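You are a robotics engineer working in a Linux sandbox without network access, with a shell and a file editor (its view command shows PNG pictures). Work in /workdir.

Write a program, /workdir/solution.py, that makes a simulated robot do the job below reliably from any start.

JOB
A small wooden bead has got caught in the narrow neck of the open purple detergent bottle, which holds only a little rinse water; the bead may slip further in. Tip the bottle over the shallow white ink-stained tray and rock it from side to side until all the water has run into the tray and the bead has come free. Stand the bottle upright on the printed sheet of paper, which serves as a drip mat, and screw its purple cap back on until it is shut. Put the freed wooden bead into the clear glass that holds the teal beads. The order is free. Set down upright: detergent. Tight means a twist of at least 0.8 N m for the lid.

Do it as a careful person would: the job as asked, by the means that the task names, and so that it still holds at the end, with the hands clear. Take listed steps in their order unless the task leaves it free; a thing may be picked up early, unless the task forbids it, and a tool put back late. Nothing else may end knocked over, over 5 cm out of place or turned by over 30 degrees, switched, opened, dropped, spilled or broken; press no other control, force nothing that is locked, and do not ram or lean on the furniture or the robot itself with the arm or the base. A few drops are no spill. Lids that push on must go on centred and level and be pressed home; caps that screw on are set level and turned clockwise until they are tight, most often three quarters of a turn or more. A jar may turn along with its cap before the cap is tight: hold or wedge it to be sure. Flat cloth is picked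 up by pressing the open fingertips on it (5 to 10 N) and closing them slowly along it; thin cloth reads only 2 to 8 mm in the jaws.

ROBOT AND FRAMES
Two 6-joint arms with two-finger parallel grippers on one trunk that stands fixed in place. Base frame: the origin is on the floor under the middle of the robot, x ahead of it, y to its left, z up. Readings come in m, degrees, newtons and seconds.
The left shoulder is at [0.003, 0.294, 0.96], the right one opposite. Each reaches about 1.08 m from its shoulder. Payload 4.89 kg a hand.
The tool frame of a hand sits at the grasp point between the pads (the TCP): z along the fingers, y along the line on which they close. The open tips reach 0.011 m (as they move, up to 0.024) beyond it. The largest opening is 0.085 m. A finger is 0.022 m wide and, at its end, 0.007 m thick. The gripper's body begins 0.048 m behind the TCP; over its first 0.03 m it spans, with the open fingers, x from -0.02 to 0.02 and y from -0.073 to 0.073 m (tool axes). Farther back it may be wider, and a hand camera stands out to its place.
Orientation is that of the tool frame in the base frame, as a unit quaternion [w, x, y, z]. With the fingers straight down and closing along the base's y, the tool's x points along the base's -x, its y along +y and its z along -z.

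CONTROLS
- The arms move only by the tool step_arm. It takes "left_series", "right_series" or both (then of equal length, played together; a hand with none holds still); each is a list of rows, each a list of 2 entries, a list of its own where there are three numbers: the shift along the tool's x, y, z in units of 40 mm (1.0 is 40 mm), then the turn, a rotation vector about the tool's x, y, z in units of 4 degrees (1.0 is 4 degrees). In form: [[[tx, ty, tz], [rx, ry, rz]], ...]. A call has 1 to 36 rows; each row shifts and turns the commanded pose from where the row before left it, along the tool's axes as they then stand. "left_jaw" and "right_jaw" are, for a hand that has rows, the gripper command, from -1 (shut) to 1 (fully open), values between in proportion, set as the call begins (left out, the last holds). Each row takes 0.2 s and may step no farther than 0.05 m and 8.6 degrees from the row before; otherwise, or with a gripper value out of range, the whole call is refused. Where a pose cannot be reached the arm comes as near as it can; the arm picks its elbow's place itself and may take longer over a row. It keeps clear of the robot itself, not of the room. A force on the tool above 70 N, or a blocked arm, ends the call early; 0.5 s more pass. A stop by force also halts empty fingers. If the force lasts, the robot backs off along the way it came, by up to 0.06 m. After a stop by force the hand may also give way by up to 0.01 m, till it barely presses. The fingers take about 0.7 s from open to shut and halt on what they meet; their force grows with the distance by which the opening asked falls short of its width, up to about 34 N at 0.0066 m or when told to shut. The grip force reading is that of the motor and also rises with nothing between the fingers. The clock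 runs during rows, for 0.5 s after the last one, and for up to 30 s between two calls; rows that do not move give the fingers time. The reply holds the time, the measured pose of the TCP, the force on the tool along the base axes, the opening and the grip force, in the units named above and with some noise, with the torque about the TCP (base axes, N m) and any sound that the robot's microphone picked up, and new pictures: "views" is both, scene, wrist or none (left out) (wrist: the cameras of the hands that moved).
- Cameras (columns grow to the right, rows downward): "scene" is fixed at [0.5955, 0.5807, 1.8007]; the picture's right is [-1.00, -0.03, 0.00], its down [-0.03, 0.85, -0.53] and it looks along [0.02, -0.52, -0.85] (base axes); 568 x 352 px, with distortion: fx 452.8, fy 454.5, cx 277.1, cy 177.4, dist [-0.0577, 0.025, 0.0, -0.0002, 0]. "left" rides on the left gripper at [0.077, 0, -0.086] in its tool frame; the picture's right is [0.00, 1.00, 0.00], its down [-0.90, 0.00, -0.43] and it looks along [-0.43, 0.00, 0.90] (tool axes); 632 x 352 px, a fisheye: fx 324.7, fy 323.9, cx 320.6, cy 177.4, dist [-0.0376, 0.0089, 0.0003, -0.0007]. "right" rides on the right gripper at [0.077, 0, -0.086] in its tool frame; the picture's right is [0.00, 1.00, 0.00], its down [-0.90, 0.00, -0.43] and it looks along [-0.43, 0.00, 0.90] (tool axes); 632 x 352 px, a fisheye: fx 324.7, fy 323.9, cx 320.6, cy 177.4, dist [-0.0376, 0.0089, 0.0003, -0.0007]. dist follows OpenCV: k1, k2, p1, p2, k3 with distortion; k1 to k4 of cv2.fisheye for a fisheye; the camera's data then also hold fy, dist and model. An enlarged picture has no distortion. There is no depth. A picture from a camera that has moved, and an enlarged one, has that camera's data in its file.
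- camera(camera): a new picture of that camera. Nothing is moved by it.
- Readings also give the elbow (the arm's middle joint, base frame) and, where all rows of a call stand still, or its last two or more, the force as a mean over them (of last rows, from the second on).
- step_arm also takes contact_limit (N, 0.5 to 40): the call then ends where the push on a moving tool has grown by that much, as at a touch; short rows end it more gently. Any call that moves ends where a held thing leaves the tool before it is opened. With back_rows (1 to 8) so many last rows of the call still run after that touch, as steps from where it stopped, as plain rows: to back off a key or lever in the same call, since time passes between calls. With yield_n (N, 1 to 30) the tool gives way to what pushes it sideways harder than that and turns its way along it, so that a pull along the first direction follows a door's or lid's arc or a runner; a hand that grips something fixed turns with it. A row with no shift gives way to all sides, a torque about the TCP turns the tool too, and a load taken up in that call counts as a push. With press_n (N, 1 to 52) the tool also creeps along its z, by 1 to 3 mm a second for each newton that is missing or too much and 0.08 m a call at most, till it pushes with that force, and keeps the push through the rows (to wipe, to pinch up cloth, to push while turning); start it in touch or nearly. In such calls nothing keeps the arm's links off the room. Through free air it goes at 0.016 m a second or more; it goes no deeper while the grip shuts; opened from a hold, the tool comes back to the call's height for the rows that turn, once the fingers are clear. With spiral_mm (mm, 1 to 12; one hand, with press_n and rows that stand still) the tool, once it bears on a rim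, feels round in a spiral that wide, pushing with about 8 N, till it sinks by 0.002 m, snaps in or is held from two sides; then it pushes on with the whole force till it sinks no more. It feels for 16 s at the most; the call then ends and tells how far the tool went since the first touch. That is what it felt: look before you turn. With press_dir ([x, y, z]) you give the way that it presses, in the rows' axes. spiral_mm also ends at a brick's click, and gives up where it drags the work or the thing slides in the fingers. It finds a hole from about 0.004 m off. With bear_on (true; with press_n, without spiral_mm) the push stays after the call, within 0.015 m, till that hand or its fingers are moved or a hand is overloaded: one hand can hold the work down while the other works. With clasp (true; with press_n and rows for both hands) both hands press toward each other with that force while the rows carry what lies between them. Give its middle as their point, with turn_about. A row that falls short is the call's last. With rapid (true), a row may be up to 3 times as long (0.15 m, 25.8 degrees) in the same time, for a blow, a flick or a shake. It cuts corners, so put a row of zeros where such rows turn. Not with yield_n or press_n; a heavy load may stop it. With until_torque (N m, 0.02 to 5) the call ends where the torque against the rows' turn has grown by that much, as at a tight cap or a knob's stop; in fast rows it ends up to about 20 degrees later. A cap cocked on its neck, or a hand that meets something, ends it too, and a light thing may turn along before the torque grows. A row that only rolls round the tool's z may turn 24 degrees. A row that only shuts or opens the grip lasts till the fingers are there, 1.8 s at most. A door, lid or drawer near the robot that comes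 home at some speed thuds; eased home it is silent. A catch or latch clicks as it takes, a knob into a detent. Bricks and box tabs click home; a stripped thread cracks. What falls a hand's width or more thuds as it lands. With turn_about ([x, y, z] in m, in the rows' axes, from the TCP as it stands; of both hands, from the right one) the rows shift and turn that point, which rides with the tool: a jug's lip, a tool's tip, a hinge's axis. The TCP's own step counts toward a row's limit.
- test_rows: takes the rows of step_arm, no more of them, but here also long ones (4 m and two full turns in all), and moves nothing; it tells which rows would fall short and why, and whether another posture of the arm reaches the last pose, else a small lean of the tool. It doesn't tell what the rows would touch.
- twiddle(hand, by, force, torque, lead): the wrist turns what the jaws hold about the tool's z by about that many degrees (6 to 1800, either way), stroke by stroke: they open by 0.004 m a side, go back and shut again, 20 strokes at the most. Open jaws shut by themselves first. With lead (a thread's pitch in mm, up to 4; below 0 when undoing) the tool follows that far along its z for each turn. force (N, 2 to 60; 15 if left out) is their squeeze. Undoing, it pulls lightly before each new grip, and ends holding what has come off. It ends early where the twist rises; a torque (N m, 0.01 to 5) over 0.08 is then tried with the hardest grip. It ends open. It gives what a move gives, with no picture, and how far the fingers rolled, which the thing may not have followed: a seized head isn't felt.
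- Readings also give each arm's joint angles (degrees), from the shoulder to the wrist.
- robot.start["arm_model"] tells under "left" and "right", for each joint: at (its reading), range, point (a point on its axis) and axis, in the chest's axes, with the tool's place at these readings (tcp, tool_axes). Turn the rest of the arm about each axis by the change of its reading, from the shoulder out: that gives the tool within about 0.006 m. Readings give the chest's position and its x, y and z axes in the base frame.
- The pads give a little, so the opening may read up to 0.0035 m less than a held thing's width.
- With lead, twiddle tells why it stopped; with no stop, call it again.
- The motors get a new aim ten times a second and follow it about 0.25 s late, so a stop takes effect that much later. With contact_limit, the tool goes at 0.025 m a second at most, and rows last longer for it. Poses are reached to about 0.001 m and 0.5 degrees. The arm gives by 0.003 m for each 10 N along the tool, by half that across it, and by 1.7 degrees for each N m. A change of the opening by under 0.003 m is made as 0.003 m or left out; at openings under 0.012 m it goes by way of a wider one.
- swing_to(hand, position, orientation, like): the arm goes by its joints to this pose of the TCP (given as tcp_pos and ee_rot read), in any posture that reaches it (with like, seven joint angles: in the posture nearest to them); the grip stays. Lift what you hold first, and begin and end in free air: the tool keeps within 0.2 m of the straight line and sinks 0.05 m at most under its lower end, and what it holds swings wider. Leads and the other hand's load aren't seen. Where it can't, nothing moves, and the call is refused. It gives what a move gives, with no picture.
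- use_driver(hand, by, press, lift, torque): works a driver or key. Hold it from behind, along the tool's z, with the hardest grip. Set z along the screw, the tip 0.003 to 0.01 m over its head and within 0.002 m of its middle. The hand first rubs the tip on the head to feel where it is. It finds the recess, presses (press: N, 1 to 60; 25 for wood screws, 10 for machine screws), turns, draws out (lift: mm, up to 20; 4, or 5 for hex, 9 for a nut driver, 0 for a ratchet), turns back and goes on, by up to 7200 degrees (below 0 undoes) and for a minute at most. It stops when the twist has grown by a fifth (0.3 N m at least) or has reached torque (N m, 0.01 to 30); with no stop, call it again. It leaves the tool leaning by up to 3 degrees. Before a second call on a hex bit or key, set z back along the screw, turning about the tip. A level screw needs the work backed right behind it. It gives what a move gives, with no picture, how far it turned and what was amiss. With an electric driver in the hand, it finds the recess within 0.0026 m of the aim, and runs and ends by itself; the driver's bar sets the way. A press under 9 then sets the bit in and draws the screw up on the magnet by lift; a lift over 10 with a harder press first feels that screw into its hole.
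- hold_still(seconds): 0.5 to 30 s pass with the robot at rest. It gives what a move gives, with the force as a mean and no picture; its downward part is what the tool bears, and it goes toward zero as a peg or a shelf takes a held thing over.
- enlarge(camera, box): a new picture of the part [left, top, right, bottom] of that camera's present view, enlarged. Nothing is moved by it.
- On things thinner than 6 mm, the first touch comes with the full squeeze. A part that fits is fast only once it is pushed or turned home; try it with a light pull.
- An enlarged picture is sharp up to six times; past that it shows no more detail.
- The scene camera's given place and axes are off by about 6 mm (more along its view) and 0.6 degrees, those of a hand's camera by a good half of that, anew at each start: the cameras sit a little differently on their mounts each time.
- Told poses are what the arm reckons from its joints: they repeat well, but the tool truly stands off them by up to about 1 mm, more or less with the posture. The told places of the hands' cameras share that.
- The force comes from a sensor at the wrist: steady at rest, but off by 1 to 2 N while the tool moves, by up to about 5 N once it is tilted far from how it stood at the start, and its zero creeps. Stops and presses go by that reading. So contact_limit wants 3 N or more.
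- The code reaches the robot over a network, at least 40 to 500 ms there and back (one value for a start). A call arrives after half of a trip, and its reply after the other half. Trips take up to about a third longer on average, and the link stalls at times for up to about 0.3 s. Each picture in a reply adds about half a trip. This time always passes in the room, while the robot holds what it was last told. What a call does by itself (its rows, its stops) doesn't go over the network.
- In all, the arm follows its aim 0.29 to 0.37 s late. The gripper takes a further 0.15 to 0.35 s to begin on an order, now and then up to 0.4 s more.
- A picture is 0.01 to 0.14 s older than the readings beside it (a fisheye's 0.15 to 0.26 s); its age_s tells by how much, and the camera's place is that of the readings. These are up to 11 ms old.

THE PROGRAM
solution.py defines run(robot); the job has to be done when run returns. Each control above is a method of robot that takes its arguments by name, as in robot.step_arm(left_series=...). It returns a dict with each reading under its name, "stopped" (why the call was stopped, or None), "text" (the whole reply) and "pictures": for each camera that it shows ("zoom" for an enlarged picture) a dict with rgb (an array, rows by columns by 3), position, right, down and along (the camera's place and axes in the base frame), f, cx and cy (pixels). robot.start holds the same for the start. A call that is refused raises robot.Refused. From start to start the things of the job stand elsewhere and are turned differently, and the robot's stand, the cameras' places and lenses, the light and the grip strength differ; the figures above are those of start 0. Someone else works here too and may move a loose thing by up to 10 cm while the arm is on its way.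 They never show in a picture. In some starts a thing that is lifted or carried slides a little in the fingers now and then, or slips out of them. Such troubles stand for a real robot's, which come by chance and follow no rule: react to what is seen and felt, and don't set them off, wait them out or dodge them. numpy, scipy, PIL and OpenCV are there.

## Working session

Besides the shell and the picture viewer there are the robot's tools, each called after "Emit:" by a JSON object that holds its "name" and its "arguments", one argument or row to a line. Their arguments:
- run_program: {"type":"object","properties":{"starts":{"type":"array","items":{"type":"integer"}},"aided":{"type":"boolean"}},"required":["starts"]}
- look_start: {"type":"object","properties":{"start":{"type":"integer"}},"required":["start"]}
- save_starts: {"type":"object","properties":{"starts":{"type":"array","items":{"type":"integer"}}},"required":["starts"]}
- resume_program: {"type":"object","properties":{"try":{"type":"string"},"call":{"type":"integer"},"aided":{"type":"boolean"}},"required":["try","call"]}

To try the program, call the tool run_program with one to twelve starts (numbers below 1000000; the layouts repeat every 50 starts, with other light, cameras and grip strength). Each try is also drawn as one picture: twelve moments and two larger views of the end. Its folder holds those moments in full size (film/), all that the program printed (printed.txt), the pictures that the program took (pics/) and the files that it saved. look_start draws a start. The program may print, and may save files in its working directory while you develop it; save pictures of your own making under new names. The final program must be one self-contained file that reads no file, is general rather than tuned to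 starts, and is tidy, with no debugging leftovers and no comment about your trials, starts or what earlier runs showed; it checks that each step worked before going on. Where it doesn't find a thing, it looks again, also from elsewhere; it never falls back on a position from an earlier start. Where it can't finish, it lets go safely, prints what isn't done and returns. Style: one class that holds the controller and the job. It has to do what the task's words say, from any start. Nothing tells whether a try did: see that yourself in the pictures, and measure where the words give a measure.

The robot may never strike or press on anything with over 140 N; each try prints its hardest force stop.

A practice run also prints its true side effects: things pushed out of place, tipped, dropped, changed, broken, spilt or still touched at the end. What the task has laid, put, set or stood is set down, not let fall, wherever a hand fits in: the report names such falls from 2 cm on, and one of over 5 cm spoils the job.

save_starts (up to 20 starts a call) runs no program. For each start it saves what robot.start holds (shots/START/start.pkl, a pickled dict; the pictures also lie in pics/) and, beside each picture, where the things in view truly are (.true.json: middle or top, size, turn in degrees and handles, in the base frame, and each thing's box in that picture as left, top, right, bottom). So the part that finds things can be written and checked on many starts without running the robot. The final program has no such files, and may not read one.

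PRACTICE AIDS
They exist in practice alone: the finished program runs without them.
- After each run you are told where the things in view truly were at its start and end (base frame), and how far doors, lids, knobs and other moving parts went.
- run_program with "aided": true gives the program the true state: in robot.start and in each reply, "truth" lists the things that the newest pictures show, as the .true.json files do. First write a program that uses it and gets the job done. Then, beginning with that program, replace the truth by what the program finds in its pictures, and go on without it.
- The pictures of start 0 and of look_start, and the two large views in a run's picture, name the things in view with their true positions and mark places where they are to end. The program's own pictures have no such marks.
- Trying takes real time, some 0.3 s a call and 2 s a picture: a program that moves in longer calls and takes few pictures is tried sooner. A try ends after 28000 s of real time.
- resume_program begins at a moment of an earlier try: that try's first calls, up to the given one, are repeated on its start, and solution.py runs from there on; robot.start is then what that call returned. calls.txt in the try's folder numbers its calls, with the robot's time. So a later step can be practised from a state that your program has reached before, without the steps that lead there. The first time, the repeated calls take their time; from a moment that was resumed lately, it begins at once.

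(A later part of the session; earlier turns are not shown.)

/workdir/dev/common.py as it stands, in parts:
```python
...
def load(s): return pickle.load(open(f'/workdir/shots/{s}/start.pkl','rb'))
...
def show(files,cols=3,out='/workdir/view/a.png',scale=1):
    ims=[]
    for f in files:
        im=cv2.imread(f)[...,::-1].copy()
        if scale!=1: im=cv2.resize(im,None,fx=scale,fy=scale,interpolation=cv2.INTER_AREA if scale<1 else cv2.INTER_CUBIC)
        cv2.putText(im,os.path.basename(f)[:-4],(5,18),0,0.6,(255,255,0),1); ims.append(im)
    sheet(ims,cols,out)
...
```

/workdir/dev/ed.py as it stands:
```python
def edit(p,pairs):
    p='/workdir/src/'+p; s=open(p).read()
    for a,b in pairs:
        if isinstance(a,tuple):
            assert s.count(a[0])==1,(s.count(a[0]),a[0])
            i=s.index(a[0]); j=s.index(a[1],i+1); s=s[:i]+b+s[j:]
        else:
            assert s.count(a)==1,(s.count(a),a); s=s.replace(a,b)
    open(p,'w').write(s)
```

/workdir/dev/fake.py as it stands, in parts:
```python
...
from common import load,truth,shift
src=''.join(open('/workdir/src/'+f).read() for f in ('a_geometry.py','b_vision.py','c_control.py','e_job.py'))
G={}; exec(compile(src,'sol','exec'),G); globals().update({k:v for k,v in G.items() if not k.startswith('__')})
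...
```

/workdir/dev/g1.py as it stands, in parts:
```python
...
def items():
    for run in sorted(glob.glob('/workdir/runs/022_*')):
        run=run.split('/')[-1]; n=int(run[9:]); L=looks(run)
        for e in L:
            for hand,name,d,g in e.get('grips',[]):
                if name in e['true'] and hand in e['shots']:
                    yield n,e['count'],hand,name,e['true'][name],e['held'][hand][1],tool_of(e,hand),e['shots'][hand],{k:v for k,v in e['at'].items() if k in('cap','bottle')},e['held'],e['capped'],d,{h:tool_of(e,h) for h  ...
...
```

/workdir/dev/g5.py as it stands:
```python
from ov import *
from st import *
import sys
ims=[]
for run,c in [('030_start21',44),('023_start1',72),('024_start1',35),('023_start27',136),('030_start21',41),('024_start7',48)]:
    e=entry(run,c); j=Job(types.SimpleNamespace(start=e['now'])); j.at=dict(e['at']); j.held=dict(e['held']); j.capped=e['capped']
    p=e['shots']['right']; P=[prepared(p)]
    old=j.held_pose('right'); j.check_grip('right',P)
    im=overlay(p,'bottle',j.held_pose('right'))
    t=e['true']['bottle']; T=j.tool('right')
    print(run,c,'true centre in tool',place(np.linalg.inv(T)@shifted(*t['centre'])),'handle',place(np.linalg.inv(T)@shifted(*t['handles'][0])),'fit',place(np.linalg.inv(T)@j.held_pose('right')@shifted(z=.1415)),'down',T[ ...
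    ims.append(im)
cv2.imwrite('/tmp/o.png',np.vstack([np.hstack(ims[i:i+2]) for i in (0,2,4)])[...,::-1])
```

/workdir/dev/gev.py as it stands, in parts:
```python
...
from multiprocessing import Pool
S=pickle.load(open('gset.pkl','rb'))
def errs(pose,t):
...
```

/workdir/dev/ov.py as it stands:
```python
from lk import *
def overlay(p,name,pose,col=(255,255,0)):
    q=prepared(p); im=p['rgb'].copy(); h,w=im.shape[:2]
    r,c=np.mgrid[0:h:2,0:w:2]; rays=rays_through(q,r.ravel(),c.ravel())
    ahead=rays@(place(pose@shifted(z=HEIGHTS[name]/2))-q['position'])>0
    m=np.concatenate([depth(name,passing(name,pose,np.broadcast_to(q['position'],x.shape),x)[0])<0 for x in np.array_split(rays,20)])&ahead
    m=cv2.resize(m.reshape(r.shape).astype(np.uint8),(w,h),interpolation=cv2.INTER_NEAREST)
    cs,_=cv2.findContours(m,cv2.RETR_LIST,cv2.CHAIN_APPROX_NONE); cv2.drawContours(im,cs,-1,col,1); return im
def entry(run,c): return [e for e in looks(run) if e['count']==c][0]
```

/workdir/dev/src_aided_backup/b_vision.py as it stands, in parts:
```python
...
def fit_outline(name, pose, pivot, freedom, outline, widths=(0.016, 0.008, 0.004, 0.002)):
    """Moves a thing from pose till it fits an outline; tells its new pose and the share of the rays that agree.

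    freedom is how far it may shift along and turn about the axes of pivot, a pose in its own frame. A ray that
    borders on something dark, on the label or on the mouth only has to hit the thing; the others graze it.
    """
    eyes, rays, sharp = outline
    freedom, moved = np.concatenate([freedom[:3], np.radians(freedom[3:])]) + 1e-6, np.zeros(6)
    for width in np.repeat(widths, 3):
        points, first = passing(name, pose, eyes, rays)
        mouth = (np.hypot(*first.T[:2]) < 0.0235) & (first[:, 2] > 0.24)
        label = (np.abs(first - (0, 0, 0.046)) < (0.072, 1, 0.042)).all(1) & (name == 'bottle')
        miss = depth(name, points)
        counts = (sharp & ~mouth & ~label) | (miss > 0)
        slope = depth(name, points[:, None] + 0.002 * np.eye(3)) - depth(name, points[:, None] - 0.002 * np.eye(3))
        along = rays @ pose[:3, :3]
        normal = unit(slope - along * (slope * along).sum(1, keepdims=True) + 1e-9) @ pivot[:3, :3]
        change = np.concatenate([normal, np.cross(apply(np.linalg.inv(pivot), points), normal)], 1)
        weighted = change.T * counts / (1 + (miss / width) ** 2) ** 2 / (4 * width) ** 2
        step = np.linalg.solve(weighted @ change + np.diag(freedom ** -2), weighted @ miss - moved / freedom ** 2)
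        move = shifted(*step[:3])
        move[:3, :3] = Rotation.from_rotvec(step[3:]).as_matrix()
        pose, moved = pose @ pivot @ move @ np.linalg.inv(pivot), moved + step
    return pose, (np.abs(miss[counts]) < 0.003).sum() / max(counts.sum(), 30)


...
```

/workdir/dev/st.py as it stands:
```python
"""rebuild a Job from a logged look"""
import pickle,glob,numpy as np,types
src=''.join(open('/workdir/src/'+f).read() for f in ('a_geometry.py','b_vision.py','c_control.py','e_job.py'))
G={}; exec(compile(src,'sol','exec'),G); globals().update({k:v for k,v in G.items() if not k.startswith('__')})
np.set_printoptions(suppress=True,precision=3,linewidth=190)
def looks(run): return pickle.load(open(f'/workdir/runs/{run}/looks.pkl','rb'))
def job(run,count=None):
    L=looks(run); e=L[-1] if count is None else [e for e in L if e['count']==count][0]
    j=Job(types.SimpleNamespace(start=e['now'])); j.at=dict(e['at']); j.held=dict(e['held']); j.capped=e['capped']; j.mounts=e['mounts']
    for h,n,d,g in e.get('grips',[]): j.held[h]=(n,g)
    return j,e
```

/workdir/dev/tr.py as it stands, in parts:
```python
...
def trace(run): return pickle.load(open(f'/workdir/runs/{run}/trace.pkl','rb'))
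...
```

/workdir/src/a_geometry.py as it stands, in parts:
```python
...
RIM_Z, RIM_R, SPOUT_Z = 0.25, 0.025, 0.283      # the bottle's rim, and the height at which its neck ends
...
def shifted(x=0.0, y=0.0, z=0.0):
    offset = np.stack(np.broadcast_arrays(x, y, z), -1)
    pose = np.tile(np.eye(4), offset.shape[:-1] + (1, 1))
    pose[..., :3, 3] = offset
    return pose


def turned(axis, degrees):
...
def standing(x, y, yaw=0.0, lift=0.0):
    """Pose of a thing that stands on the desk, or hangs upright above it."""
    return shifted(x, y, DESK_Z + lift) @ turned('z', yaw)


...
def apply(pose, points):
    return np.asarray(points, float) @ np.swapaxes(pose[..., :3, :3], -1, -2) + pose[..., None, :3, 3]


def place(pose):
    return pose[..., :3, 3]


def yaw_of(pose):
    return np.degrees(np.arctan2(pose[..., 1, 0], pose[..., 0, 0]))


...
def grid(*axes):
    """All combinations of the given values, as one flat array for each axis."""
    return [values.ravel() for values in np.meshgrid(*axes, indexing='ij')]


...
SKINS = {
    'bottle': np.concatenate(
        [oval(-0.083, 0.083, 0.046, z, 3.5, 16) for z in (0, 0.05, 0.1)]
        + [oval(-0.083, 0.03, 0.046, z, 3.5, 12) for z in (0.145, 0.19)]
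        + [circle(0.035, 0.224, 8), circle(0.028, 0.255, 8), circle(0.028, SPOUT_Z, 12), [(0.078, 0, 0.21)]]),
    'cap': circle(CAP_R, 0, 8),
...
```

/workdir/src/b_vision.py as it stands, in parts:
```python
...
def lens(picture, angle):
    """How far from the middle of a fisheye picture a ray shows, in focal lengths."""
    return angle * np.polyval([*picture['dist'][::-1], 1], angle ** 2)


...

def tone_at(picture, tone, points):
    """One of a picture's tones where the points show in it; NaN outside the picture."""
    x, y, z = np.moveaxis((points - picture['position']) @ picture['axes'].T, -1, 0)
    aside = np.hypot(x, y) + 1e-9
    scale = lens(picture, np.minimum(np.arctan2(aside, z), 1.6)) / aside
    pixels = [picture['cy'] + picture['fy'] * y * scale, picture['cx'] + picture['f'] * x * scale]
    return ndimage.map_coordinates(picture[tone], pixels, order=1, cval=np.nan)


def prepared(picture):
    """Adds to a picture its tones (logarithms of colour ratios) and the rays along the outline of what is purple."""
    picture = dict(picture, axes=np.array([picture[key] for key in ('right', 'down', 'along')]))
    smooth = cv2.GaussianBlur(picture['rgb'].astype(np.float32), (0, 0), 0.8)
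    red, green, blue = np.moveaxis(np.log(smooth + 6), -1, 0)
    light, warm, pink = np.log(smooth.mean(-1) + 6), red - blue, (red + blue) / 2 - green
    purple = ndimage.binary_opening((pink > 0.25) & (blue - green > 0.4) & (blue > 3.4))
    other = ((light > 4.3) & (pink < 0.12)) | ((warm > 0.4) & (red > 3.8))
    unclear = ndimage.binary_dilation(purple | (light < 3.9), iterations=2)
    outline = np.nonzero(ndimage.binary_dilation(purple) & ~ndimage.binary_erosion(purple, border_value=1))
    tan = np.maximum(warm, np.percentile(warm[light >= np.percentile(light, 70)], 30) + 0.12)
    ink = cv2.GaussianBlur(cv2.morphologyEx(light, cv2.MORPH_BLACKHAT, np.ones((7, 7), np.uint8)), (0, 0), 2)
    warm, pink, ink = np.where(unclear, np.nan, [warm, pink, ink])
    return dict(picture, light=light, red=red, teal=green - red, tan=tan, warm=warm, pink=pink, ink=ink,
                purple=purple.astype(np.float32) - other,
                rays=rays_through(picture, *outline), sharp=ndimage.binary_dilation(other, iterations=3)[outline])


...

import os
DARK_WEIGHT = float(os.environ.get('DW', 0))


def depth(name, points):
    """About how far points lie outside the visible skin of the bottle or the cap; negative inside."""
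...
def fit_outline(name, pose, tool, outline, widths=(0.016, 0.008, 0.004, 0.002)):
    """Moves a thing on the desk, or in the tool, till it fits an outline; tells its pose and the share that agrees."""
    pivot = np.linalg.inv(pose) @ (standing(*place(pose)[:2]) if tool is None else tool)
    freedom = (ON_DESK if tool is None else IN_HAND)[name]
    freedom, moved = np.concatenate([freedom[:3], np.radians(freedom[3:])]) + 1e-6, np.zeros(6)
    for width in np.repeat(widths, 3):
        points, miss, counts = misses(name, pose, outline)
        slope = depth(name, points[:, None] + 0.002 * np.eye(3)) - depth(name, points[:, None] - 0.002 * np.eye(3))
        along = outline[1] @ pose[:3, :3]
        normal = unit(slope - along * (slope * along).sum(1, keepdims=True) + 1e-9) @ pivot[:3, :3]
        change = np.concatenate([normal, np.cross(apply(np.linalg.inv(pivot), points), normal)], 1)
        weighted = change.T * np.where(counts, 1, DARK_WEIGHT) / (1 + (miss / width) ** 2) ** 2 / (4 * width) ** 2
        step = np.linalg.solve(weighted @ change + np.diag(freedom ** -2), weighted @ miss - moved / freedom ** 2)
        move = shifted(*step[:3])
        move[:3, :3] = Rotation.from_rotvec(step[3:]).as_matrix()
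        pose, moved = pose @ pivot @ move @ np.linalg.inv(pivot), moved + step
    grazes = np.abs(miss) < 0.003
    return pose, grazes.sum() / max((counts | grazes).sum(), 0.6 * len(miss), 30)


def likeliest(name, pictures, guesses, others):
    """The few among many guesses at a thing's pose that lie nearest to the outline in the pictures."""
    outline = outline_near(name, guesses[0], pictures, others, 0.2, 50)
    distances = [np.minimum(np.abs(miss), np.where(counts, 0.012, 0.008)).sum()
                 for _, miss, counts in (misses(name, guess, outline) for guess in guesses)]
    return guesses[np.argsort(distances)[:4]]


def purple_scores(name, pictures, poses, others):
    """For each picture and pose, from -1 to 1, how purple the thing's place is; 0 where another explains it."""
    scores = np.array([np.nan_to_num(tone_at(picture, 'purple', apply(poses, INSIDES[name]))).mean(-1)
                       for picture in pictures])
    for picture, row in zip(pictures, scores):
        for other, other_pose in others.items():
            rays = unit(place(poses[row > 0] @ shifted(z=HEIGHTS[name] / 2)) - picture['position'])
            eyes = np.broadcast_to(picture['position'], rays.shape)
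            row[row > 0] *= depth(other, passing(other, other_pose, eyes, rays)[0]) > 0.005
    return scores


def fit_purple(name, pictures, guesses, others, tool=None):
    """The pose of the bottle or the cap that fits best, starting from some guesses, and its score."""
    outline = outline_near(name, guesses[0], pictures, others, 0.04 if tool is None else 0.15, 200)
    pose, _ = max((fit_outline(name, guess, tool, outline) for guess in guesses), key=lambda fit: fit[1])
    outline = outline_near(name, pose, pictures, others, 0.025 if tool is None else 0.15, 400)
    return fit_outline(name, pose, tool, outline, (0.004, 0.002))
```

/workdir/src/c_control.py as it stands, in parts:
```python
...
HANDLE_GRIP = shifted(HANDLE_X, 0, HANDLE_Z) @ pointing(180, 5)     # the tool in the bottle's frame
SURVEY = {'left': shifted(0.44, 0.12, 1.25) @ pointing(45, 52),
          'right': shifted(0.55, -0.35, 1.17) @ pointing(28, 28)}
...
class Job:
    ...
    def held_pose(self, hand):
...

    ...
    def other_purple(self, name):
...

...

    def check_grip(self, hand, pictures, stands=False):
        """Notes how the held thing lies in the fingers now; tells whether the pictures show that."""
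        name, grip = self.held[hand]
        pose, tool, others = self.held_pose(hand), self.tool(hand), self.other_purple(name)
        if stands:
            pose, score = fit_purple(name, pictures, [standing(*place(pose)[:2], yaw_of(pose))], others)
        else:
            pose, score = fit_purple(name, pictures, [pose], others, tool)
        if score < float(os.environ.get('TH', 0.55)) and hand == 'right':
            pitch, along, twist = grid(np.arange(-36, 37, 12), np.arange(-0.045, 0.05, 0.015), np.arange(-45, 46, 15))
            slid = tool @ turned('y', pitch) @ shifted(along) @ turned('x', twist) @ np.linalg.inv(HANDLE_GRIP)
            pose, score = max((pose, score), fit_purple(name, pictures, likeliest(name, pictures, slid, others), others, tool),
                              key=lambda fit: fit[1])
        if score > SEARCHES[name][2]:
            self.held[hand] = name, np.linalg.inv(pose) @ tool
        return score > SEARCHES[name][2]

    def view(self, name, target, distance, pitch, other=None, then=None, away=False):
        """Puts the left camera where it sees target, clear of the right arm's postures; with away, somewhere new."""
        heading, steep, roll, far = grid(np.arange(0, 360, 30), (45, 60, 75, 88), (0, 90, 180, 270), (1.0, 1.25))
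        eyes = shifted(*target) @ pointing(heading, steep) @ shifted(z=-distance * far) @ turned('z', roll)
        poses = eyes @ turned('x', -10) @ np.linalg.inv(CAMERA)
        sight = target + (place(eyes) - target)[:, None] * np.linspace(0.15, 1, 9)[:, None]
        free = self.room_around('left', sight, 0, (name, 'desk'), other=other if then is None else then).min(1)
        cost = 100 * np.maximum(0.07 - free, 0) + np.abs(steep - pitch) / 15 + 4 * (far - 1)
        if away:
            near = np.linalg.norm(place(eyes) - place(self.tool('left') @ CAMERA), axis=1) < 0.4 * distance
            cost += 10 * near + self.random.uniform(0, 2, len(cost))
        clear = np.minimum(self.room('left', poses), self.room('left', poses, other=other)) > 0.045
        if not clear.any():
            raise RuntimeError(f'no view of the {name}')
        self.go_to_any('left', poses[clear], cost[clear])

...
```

View /tmp/o.png

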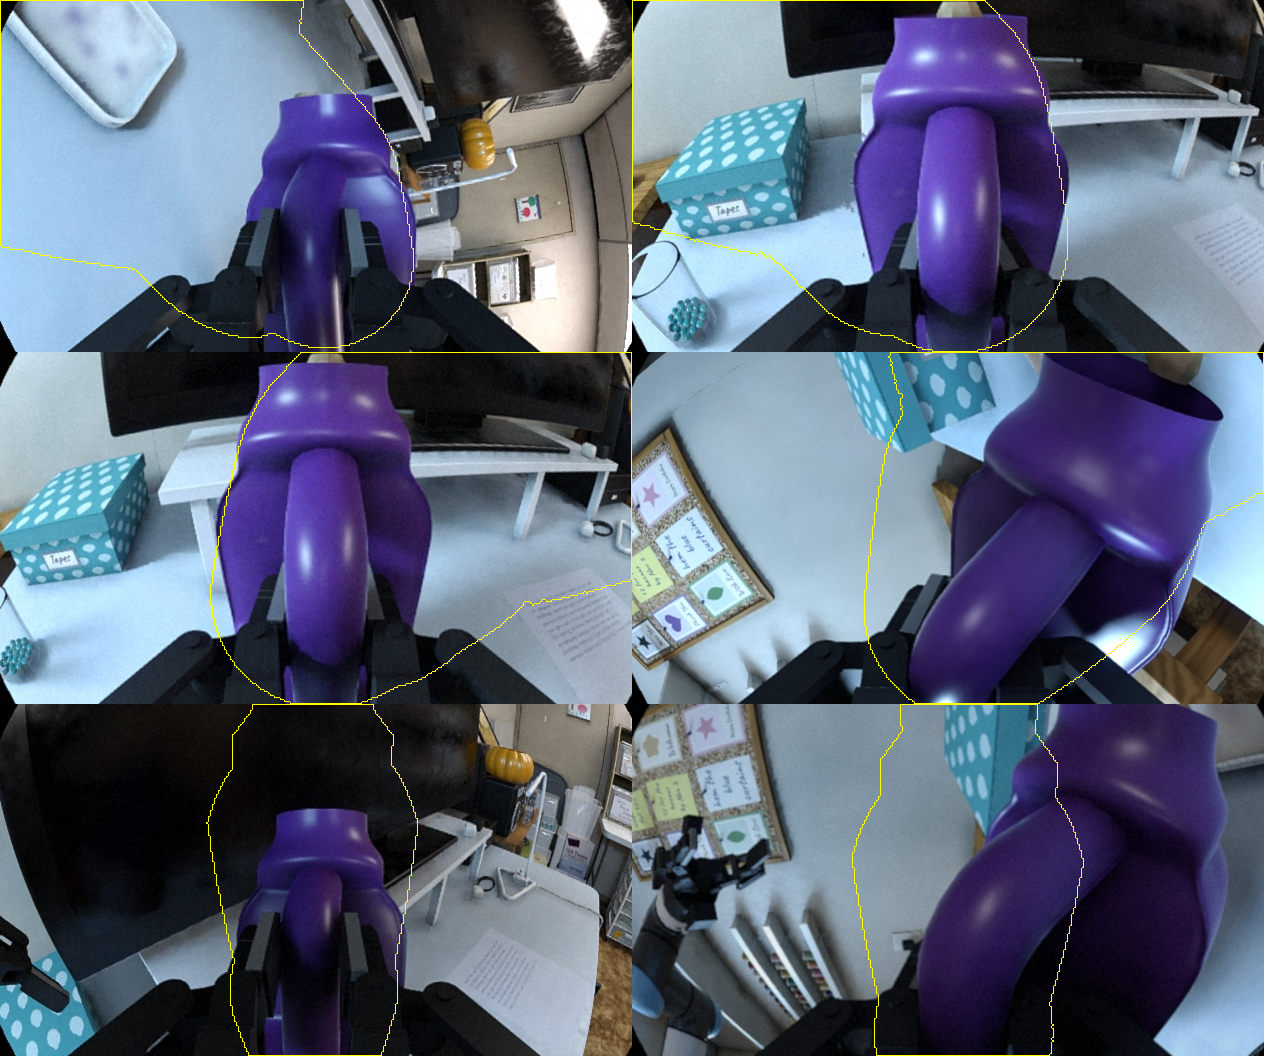

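```bash
cd /workdir/dev; python3 - <<'EOF'
from ed import edit
edit('b_vision.py',[
("import os\nDARK_WEIGHT = float(os.environ.get('DW', 0))\n\n\n",""),
("change.T * np.where(counts, 1, DARK_WEIGHT) /","change.T * counts /"),
(("def tone_at(","def prepared("),'''def pixels_of(picture, points):
    """Rows and columns at which points show."""
    x, y, z = np.moveaxis((points - picture['position']) @ picture['axes'].T, -1, 0)
    aside = np.hypot(x, y) + 1e-9
    scale = lens(picture, np.minimum(np.arctan2(aside, z), 1.6)) / aside
    return [picture['cy'] + picture['fy'] * y * scale, picture['cx'] + picture['f'] * x * scale]


def tone_at(picture, tone, points):
    """One of a picture's tones where the points show in it; NaN outside the picture."""
    return ndimage.map_coordinates(picture[tone], pixels_of(picture, points), order=1, cval=np.nan)


'''),
(("def likeliest(","def purple_scores("),'''def likeliest(pictures, guesses):
    """The few among many guesses at the bottle's pose whose silhouettes cover the most purple and the least else."""
    covers = np.zeros(len(guesses))
    for picture in pictures:
        tone = picture['purple'][::4, ::4] - 0.1
        rows, columns = pixels_of(picture, apply(guesses, SKINS['bottle'] * (1, 1, RIM_Z / SPOUT_Z)))
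        for index, corners in enumerate((np.stack([columns, rows], -1) / 4).round().astype(np.int32)):
            silhouette = cv2.fillConvexPoly(np.zeros(tone.shape, np.uint8), cv2.convexHull(corners), 1)
            covers[index] += (tone * silhouette).sum()
    return guesses[np.argsort(-covers)[:6]]


'''),
])
edit('c_control.py',[("float(os.environ.get('TH', 0.55))","0.55"),("likeliest(name, pictures, slid, others)","likeliest(pictures, slid)")])
EOF
export OMP_NUM_THREADS=1 OPENBLAS_NUM_THREADS=1; python3 g5.py; python3 gev.py
```

```text
030_start21 44 true centre in tool [-0.069  0.014  0.060] handle [-0.029  0.000  0.004] fit [-0.002  0.004  0.073] down [-0.318 -0.902  0.293] 0.0244
023_start1 72 true centre in tool [-0.027  0.004  0.055] handle [-0.012  0.001 -0.013] fit [-0.016  0.004  0.056] down [-0.996  0.004  0.092] 0.0258
024_start1 35 true centre in tool [-0.026 -0.000  0.053] handle [-0.007 -0.000 -0.015] fit [-0.018  0.002  0.054] down [-0.996 -0.004  0.091] 0.0241
023_start27 136 true centre in tool [-0.016  0.048  0.029] handle [-0.011  0.001 -0.023] fit [-0.029  0.007  0.045] down [0.336 0.870 0.361] 0.0235
030_start21 41 true centre in tool [-0.075  0.005  0.055] handle [-0.030  0.000  0.002] fit [-0.007  0.000  0.070] down [-0.996 -0.009  0.092] 0.024
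024_start7 48 true centre in tool [-0.014  0.053  0.018] handle [ 0.005  0.000 -0.025] fit [-0.012  0.004  0.054] down [0.012 0.985 0.170] 0.0223
386 unseen 8 centre [ 3.   6.7 19.5 70.2] handle [ 4.6  7.1 12.9 50. ] tilt [ 0.8  2.3  5.  27.6] sec 0.33 score [0.08 0.47 0.56 0.63 0.71]
030 21 41 [ 0 70 33 28 70] 0.12 | 030 21 46 [ 0 70 35 26 70] 0.15 | 030 21 44 [ 0 69 34 11 69] 0.17 | 024 7 48 [ 0 60 13  1 60] 0.1 | 024 35 44 [ 1 56 50  2 29] 0.43 | 023 27 136 [ 0 45  5  8 45] 0.08 | 024 27 53 [ 1 25 35 14 48] 0.6 | 024 1 45 [ 1 22 25  4 51] 0.66 | 024 37 47 [ 1 22 24  4 45] 0.61 | 023 27 138 [ 1 22 30 10 27] 0.57 | 023 12 35 [ 0 20 13  3 20] 0.39 | 024 38 34 [ 0 20 13  0 20] 0.31 | 
unseen [('023_start12', 35), ('023_start12', 38), ('023_start27', 136), ('024_start38', 34), ('024_start7', 48), ('030_start21', 41), ('030_start21', 44), ('030_start21', 46)]
```

```bash
cd /workdir/dev; cat > g6.py <<'EOF'
from ov import *
from st import *
import sys
ims=[]
for run,c in [('030_start21',44),('023_start27',136),('030_start21',41),('024_start7',48),('023_start12',35),('024_start35',44)]:
    e=entry(run,c); j=Job(types.SimpleNamespace(start=e['now'])); j.at=dict(e['at']); j.held=dict(e['held']); j.capped=e['capped']
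    p=e['shots']['right']; P=[prepared(p)]
    tool=j.tool('right'); t=e['true']['bottle']
    pitch, along, twist = grid(np.arange(-36, 37, 12), np.arange(-0.045, 0.05, 0.015), np.arange(-45, 46, 15))
    slid = tool @ turned('y', pitch) @ shifted(along) @ turned('x', twist) @ np.linalg.inv(HANDLE_GRIP)
    err=np.linalg.norm(place(slid@shifted(z=.1415))-t['centre'],axis=1)+np.linalg.norm(place(slid@shifted(.066,0,.157))-t['handles'][0],axis=1)
    k=err.argmin(); print(run,c,'best',pitch[k],along[k],twist[k],err[k].round(3))
    L=likeliest(P,slid)
    for g in L:
        i=np.abs(slid-g).sum((1,2)).argmin(); pose,s=fit_purple('bottle',P,[g],{},tool); print('   ',pitch[i],along[i].round(3),twist[i],err[i].round(3),'->',np.linalg.norm(place(pose@shifted(z=.1415))-t['centre']).round(3),round(s,2))
    pose,s=fit_purple('bottle',P,[slid[k]],{},tool); print('  from best ->',np.linalg.norm(place(pose@shifted(z=.1415))-t['centre']).round(3),round(s,2))
    im=overlay(p,'bottle',pose); m=P[0]['purple']; im[m>0]=im[m>0]//2+(0,100,0); ims.append(im)
cv2.imwrite('/tmp/o.png',np.vstack([np.hstack(ims[i:i+2]) for i in (0,2,4)])[...,::-1])
EOF
python3 g6.py
```

```text
030_start21 44 best -12 -0.03 -15 0.023
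    -12 -0.045 -15 0.025 -> 0.004 0.39
    -24 -0.03 -15 0.027 -> 0.008 0.48
    -36 -0.015 -15 0.039 -> 0.013 0.46
    -36 -0.03 -15 0.046 -> 0.013 0.48
    -24 -0.045 -15 0.045 -> 0.006 0.39
    -12 -0.045 0 0.032 -> 0.004 0.38
  from best -> 0.017 0.15
023_start27 136 best -24 0.0 -45 0.046
    36 -0.03 -45 0.081 -> 0.032 0.4
    24 -0.03 -45 0.073 -> 0.029 0.25
    24 -0.015 -45 0.062 -> 0.022 0.35
    24 0.0 -45 0.063 -> 0.031 0.24
    36 -0.015 -45 0.07 -> 0.032 0.32
    12 -0.015 -45 0.054 -> 0.02 0.21
  from best -> 0.014 0.16
030_start21 41 best -24 -0.03 0 0.024
    -12 -0.045 0 0.026 -> 0.007 0.32
    -24 -0.03 0 0.024 -> 0.012 0.29
    0 -0.045 0 0.042 -> 0.021 0.1
    -36 -0.015 0 0.036 -> 0.018 0.28
    -12 -0.03 0 0.028 -> 0.022 0.11
    -36 0.0 0 0.055 -> 0.026 0.12
  from best -> 0.012 0.29
024_start7 48 best -24 0.0 -45 0.057
    36 -0.03 -45 0.1 -> 0.039 0.44
    36 -0.015 -45 0.083 -> 0.038 0.36
    24 -0.015 -45 0.077 -> 0.025 0.41
    24 0.0 -45 0.069 -> 0.03 0.28
    24 0.015 -45 0.071 -> 0.037 0.25
    36 -0.045 -45 0.121 -> 0.042 0.34
  from best -> 0.021 0.16
023_start12 35 best -24 0.0 0 0.031
    -12 0.045 0 0.111 -> 0.056 0.19
    0 0.045 0 0.122 -> 0.07 0.22
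    0 0.03 0 0.093 -> 0.053 0.19
    0 0.015 0 0.067 -> 0.037 0.17
    -12 0.03 0 0.082 -> 0.038 0.23
    12 0.045 0 0.132 -> 0.081 0.33
  from best -> 0.003 0.45
024_start35 44 best -12 0.0 30 0.048
    -12 0.045 30 0.098 -> 0.046 0.35
    -12 0.03 30 0.073 -> 0.03 0.35
    0 0.03 30 0.078 -> 0.037 0.45
    0 0.015 30 0.058 -> 0.024 0.62
    0 0.045 30 0.103 -> 0.056 0.44
    0 0.0 30 0.049 -> 0.014 0.73
  from best -> 0.016 0.53
```

View /tmp/o.png

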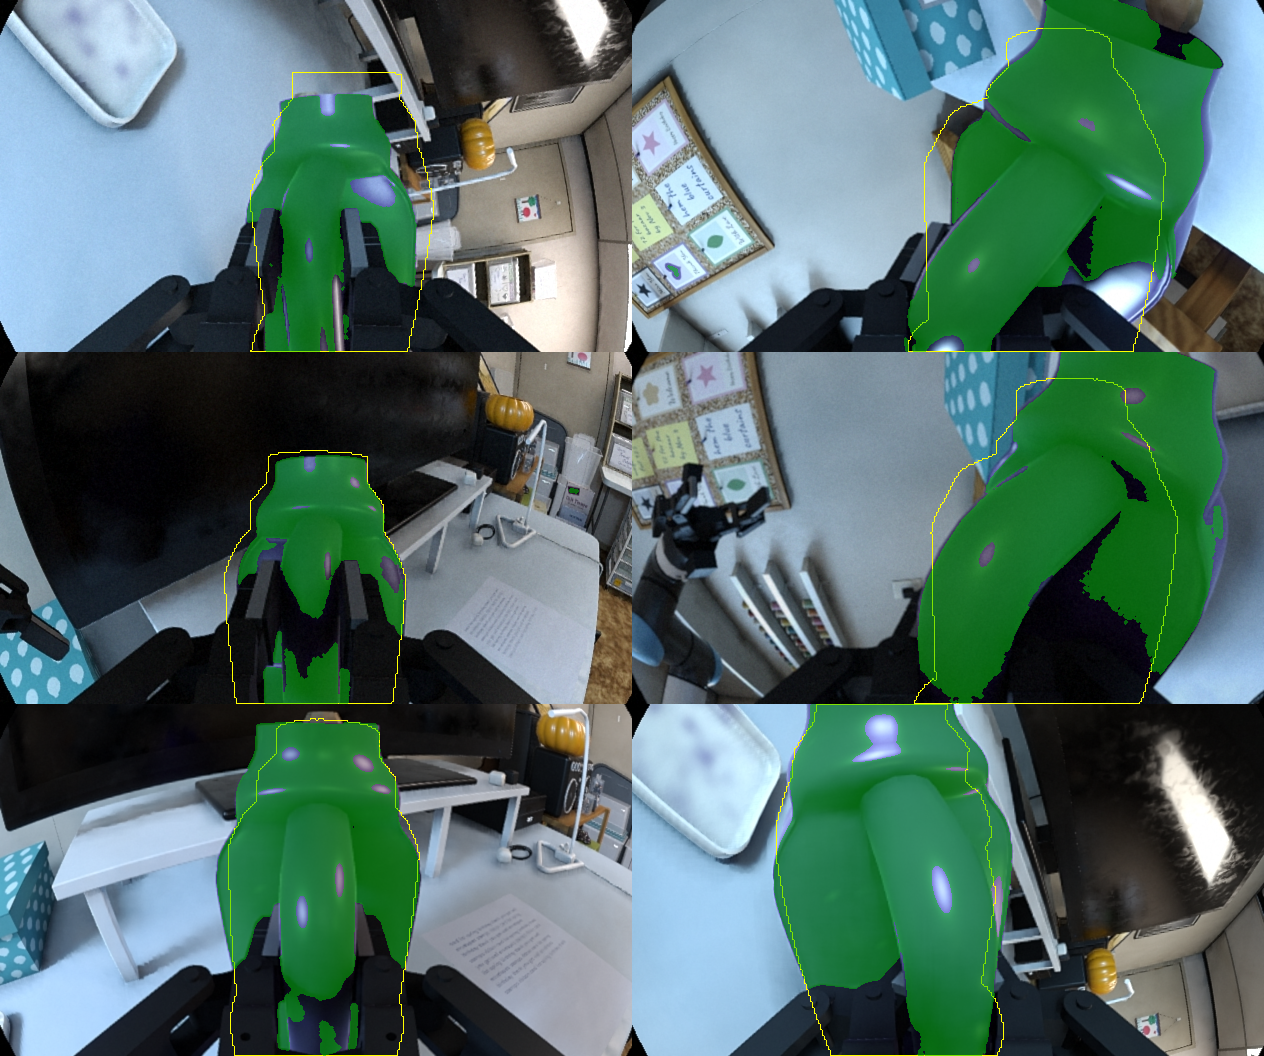

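```bash
cd /workdir/dev; python3 - <<'EOF'
from ed import edit
edit('c_control.py',[(("    def check_grip(","    def view("),'''    def check_grip(self, hand, pictures, stands=False):
        """Notes how the held thing lies in the fingers now; tells whether the pictures show that."""
        name, enough = self.held[hand][0], 0.5
        pose, tool, others = self.held_pose(hand), self.tool(hand), self.other_purple(self.held[hand][0])
        if stands:
            pose, score = fit_purple(name, pictures, [standing(*place(pose)[:2], yaw_of(pose))], others)
        else:
            pose, score = fit_purple(name, pictures, [pose], others, tool)
        if score < enough and hand == 'right':
            slid = fit_purple(name, pictures, likeliest(pictures, tool @ SLIDES), others, tool)
            (pose, score), enough = slid if slid[1] > score + 0.1 else (pose, score), 0.25
        if score > enough:
            self.held[hand] = name, np.linalg.inv(pose) @ tool
        return score > enough

'''),
("SURVEY = {",'''SLIDES = np.array([turned('y', pitch) @ shifted(along) @ turned('x', twist) @ np.linalg.inv(HANDLE_GRIP) for pitch, along, twist
                   in zip(*grid(np.arange(-36, 37, 12), np.arange(-0.045, 0.05, 0.015), np.arange(-45, 46, 15)))])
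SURVEY = {''')])
EOF
sed -i "s/^S=pickle.load(open('gset.pkl','rb'))/S=[s for s in pickle.load(open('gset.pkl','rb')) if s[0][:3] not in ('023','024')]/" gev.py
export OMP_NUM_THREADS=1 OPENBLAS_NUM_THREADS=1; python3 gev.py; python3 gev.py both
```

```text
150 unseen 0 centre [ 2.9  6.2  7.5 10.8] handle [ 4.2  5.7  7.2 17.5] tilt [ 0.7  1.8  2.8 14.8] sec 0.18 score [0.32 0.47 0.55 0.63 0.71]
030 19 66 [ 1 11  7  1  8] 0.65 | 030 19 88 [ 1 11  8  1  6] 0.64 | 030 19 145 [1 9 3 1 7] 0.7 | 030 39 44 [ 1  9  3  2 13] 0.72 | 030 39 41 [1 8 2 1 7] 0.71 | 030 19 69 [ 1  7  5  0 12] 0.61 | 030 21 41 [ 1  7 17 15 70] 0.32 | 030 19 139 [1 7 2 0 8] 0.59 | 030 39 37 [1 7 3 2 3] 0.66 | 030 19 59 [1 7 5 1 2] 0.61 | 030 39 57 [1 7 3 0 7] 0.58 | 030 19 90 [ 1  7  7  1 10] 0.62 | 
unseen []
92 unseen 0 centre [ 3.   6.5  9.1 13.2] handle [ 4.5  7.1  7.9 12. ] tilt [0.6 1.5 2.2 3.3] sec 0.29 score [0.41 0.48 0.55 0.67 0.81]
030 21 44 [ 1 13 12  3 69] 0.41 | 030 19 66 [ 1 11  8  1  8] 0.62 | 030 21 41 [ 1 10  7  3 70] 0.45 | 030 19 69 [ 1  9  7  1 12] 0.68 | 030 39 44 [ 1  8  4  1 13] 0.6 | 030 19 72 [1 8 7 0 7] 0.56 | 030 38 85 [1 7 2 1 3] 0.56 | 030 39 41 [1 7 2 0 7] 0.71 | 030 38 42 [1 7 2 1 3] 0.61 | 030 13 59 [1 7 6 1 5] 0.7 | 030 39 57 [1 6 3 1 7] 0.63 | 030 39 60 [1 6 3 0 6] 0.54 | 
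unseen []
```

```bash
cd /workdir/dev
cat lk.py | head -30; cat > g7.py <<'EOF'
from st import *
ims=[]
for run in ('030_start35','030_start39','023_start16'):
    L=looks(run); k=[e for e in L if e['true']['bottle'].get('tilt',0)>45 and not e['held']['right']]
    print(run,len(k),[e['count'] for e in k][:20],k[-1]['true']['bottle'])
    for e in k[:4]: ims.append(e['shots'].get('left',e['shots'].get('right'))['rgb'])
ims=[cv2.resize(i,None,fx=.7,fy=.7,interpolation=cv2.INTER_AREA) for i in ims]
cv2.imwrite('/tmp/o.png',np.vstack([np.hstack(ims[i:i+4]) for i in (0,4,8)])[...,::-1])
EOF
python3 g7.py; grep -h . ../runs/030_start35/dev.txt | head -20;  grep -h . ../runs/030_start39/dev.txt | head -20
```

```text
from vis import *
import sys
def looks(run): return pickle.load(open(glob.glob(f'/workdir/runs/{run}/looks.pkl')[0],'rb'))
def brief(run,a=0,b=999):
    for e in looks(run):
        if a<=e['count']<=b:
            print(e['count'],'%.0f'%e['now']['t'],''.join(h[0] for h in e['shots']),[(n,r,round(float(s),2),None if d is None else d.round().tolist(),None if P is None else round(float(yaw_of(P)))) for n,r,s,d,t,P in e.get('sightings',[])],[(h,n,None if d is None else d.round().tolist()) for h,n,d,g in e.get('grips',[])])
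def pics(run,counts,cols=2,scale=1):
    ims=[]
    for e in looks(run):
        if e['count'] in counts:
            for h,p in e['shots'].items():
                im=p['rgb'].copy(); cv2.putText(im,f"{run} {e['count']} {h}",(5,18),0,.6,(255,255,0),1); ims.append(cv2.resize(im,None,fx=scale,fy=scale,interpolation=cv2.INTER_AREA))
    sheet(ims,cols,'/workdir/view/a.png')
if __name__=='__main__': brief(sys.argv[1],*map(int,sys.argv[2:]))
030_start35 44 [67, 69, 71, 73, 75, 77, 79, 81, 83, 85, 88, 92, 94, 96, 98, 101, 103, 105, 107, 109] {'name': 'laundry detergent', 'centre': [0.869, 0.104, 0.786], 'size': [0.165, 0.092, 0.283], 'yaw': -176.0, 'tilt': 90, 'foot_top_z': [0.74, 0.832], 'handles': [[0.8, 0.12, 0.786]]}
030_start39 44 [70, 72, 74, 77, 79, 81, 83, 85, 87, 89, 91, 95, 97, 100, 102, 104, 106, 108, 110, 112] {'name': 'laundry detergent', 'centre': [0.604, 0.361, 0.786], 'size': [0.165, 0.092, 0.283], 'yaw': -132.0, 'tilt': 90, 'foot_top_z': [0.74, 0.832], 'handles': [[0.575, 0.297, 0.786]]}
023_start16 33 [68, 70, 73, 76, 78, 80, 82, 84, 86, 88, 90, 94, 96, 98, 100, 102, 104, 106, 108, 110] {'name': 'laundry detergent', 'centre': [0.844, -0.031, 0.786], 'size': [0.165, 0.092, 0.283], 'yaw': -142.0, 'tilt': 90, 'foot_top_z': [0.74, 0.832], 'handles': [[0.778, -0.056, 0.786]]}
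[60 160s] MOVED bottle right [ 4. -5. -0.] tilt 159 empty_bottle/pour
[61 164s] TEXT empty_bottle/pour/tip ['heard: thud', 'stopped in row 15 (right hand): the held thing left the tool; the commanded pose is now the measured one']
[61 164s] MOVED bottle right [-48. -48.  69.] tilt 90 empty_bottle/pour/tip
[61 164s] clear_hands
[69 192s] MISS bottle 0.28
[71 197s] MISS bottle 0.27
[73 201s] MISS bottle 0
[75 205s] MISS bottle 0.23
[77 211s] MISS bottle 0
[79 218s] MISS bottle 0
[81 222s] MISS bottle 0.19
[83 228s] MISS bottle 0
[85 234s] MISS bottle 0
[88 244s] MISS bottle 0.41
[88 244s] clear_hands
[94 264s] MISS bottle 0.27
[96 268s] MISS bottle 0.34
[98 272s] MISS bottle 0.33
[101 283s] MISS bottle 0
[103 288s] MISS bottle 0.29
[41 107s] GRIP right bottle  [-0. -3.  7.]
[44 113s] MOVED bottle right [-5.  0. -0.] tilt 6 empty_bottle/pour/check_aim/look/look
[44 113s] GRIP right bottle  [ 1. -4.  8.]
[48 125s] MOVED bottle right [ 4.  8. -0.] tilt 88 empty_bottle/pour/tip
[64 172s] TEXT empty_bottle/pour/tip ['heard: thud', 'stopped in row 14 (right hand): the held thing left the tool; the commanded pose is now the measured one']
[64 172s] MOVED bottle right [-18.  23.  64.] tilt 89 empty_bottle/pour/tip
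[64 172s] MOVED tray None [ 3. -6.  0.] tilt 0 empty_bottle/pour/tip
[64 172s] clear_hands
[72 197s] MISS bottle 0.26
[74 201s] MISS bottle 0.32
[77 214s] MISS bottle 0
[79 217s] MISS bottle 0.33
[81 226s] MISS bottle 0
[83 235s] MISS bottle 0
[85 241s] MISS bottle 0
[87 245s] OFF bottle [ 68. -20.  96.] 91 0.5
[89 249s] MISS bottle 0.36
[91 254s] MISS bottle 0.33
[91 254s] clear_hands
[97 269s] MISS bottle 0.33
```

View /tmp/o.png

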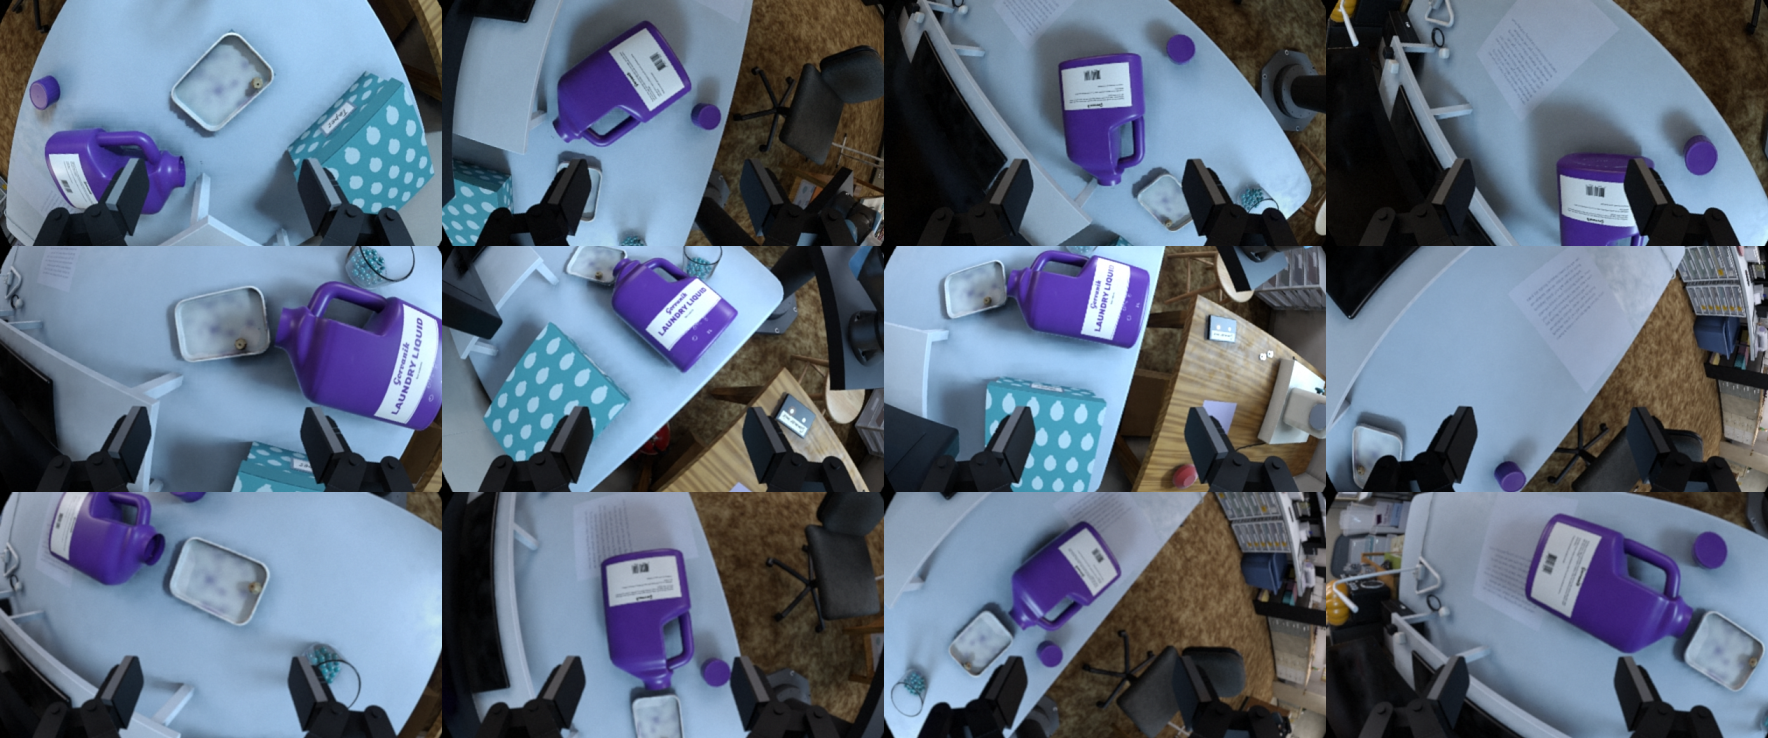

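```bash
cd /workdir; grep -l "left the tool" runs/*/calls.txt runs/*/dev.txt runs/*/printed.txt 2>/dev/null; grep -h "left the tool" runs/*/dev.txt | cut -c1-200; grep -h . runs/023_start16/dev.txt | head -12 | cut -c1-200; for r in 030_start35 030_start39; do python3 - <<EOF
import pickle,numpy as np
T=pickle.load(open('/workdir/runs/$r/trace.pkl','rb'))
for t in T:
    if 'left the tool' in str(t['now'].get('stopped')): print({k:v for k,v in t['now'].items() if k.startswith('right') or k=='t'})
EOF
done
```

```text
runs/023_start16/dev.txt
runs/023_start39/dev.txt
runs/024_start39/dev.txt
runs/030_start35/dev.txt
runs/030_start39/dev.txt
runs/018_start21/printed.txt
runs/018_start7/printed.txt
runs/022_start16/printed.txt
runs/022_start22/printed.txt
runs/023_start16/printed.txt
runs/023_start39/printed.txt
runs/024_start39/printed.txt
runs/030_start35/printed.txt
runs/030_start39/printed.txt
[62 174s] TEXT empty_bottle/pour/tip ['stopped in row 15 (right hand): the held thing left the tool; the commanded pose is now the measured one']
[86 229s] TEXT bottle/take_handle/search/view/go_to_any ['heard: thud, thud', 'stopped in row 10 (left hand): the held thing left the tool; the commanded pose is now the measured one']
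[43 112s] TEXT empty_bottle/pour ['stopped in row 16 (right hand): the held thing left the tool; the commanded pose is now the measured one']
[61 164s] TEXT empty_bottle/pour/tip ['heard: thud', 'stopped in row 15 (right hand): the held thing left the tool; the commanded pose is now the measured one']
[64 172s] TEXT empty_bottle/pour/tip ['heard: thud', 'stopped in row 14 (right hand): the held thing left the tool; the commanded pose is now the measured one']
[60 166s] MOVED bottle right [ 5. -2.  0.] tilt 159 empty_bottle/pour
[62 174s] TEXT empty_bottle/pour/tip ['stopped in row 15 (right hand): the held thing left the tool; the commanded pose is now the measured one']
[62 174s] MOVED bottle right [-43. -51.  47.] tilt 90 empty_bottle/pour/tip
[62 174s] clear_hands
[70 198s] MISS bottle 0.26
[73 214s] MISS bottle 0.25
[76 227s] MISS bottle 0.37
[78 232s] MISS bottle 0.33
[80 238s] MISS bottle 0.25
[82 244s] OFF bottle [-13. -16.  96.] 84 0.44
[84 248s] MISS bottle 0.25
[86 254s] OFF bottle [-54.  81.  96.] -101 0.42
{'t': 164.1, 'right_tcp_pos': [0.7247, 0.1268, 0.8439], 'right_ee_rot': [0.449, 0.362, 0.668, 0.47], 'right_force': [2.0, -0.2, 2.1], 'right_moment': [-0.01, 0.32, 0.23], 'right_grip_width': 0.0, 'right_gripper_force': 35.8, 'right_joint angles': [35.3, 52.3, 0.0, 75.4, 28.3, -107.2, -102.4], 'right_elbow': [0.3311, -0.2199, 1.22], "right joints allow a turn about the tool's z of": [270.0, -70.0]}
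{'t': 172.4, 'right_tcp_pos': [0.6479, 0.2963, 0.892], 'right_ee_rot': [-0.54, 0.716, -0.443, 0.015], 'right_force': [1.2, -2.5, 1.2], 'right_moment': [-0.03, 0.22, 0.28], 'right_grip_width': 0.0, 'right_gripper_force': 29.4, 'right_joint angles': [37.9, 58.1, 0.0, 46.9, -10.9, -73.0, 112.1], 'right_elbow': [0.3409, -0.1932, 1.1848], "right joints allow a turn about the tool's z of": [60.0, -280.0]}
```

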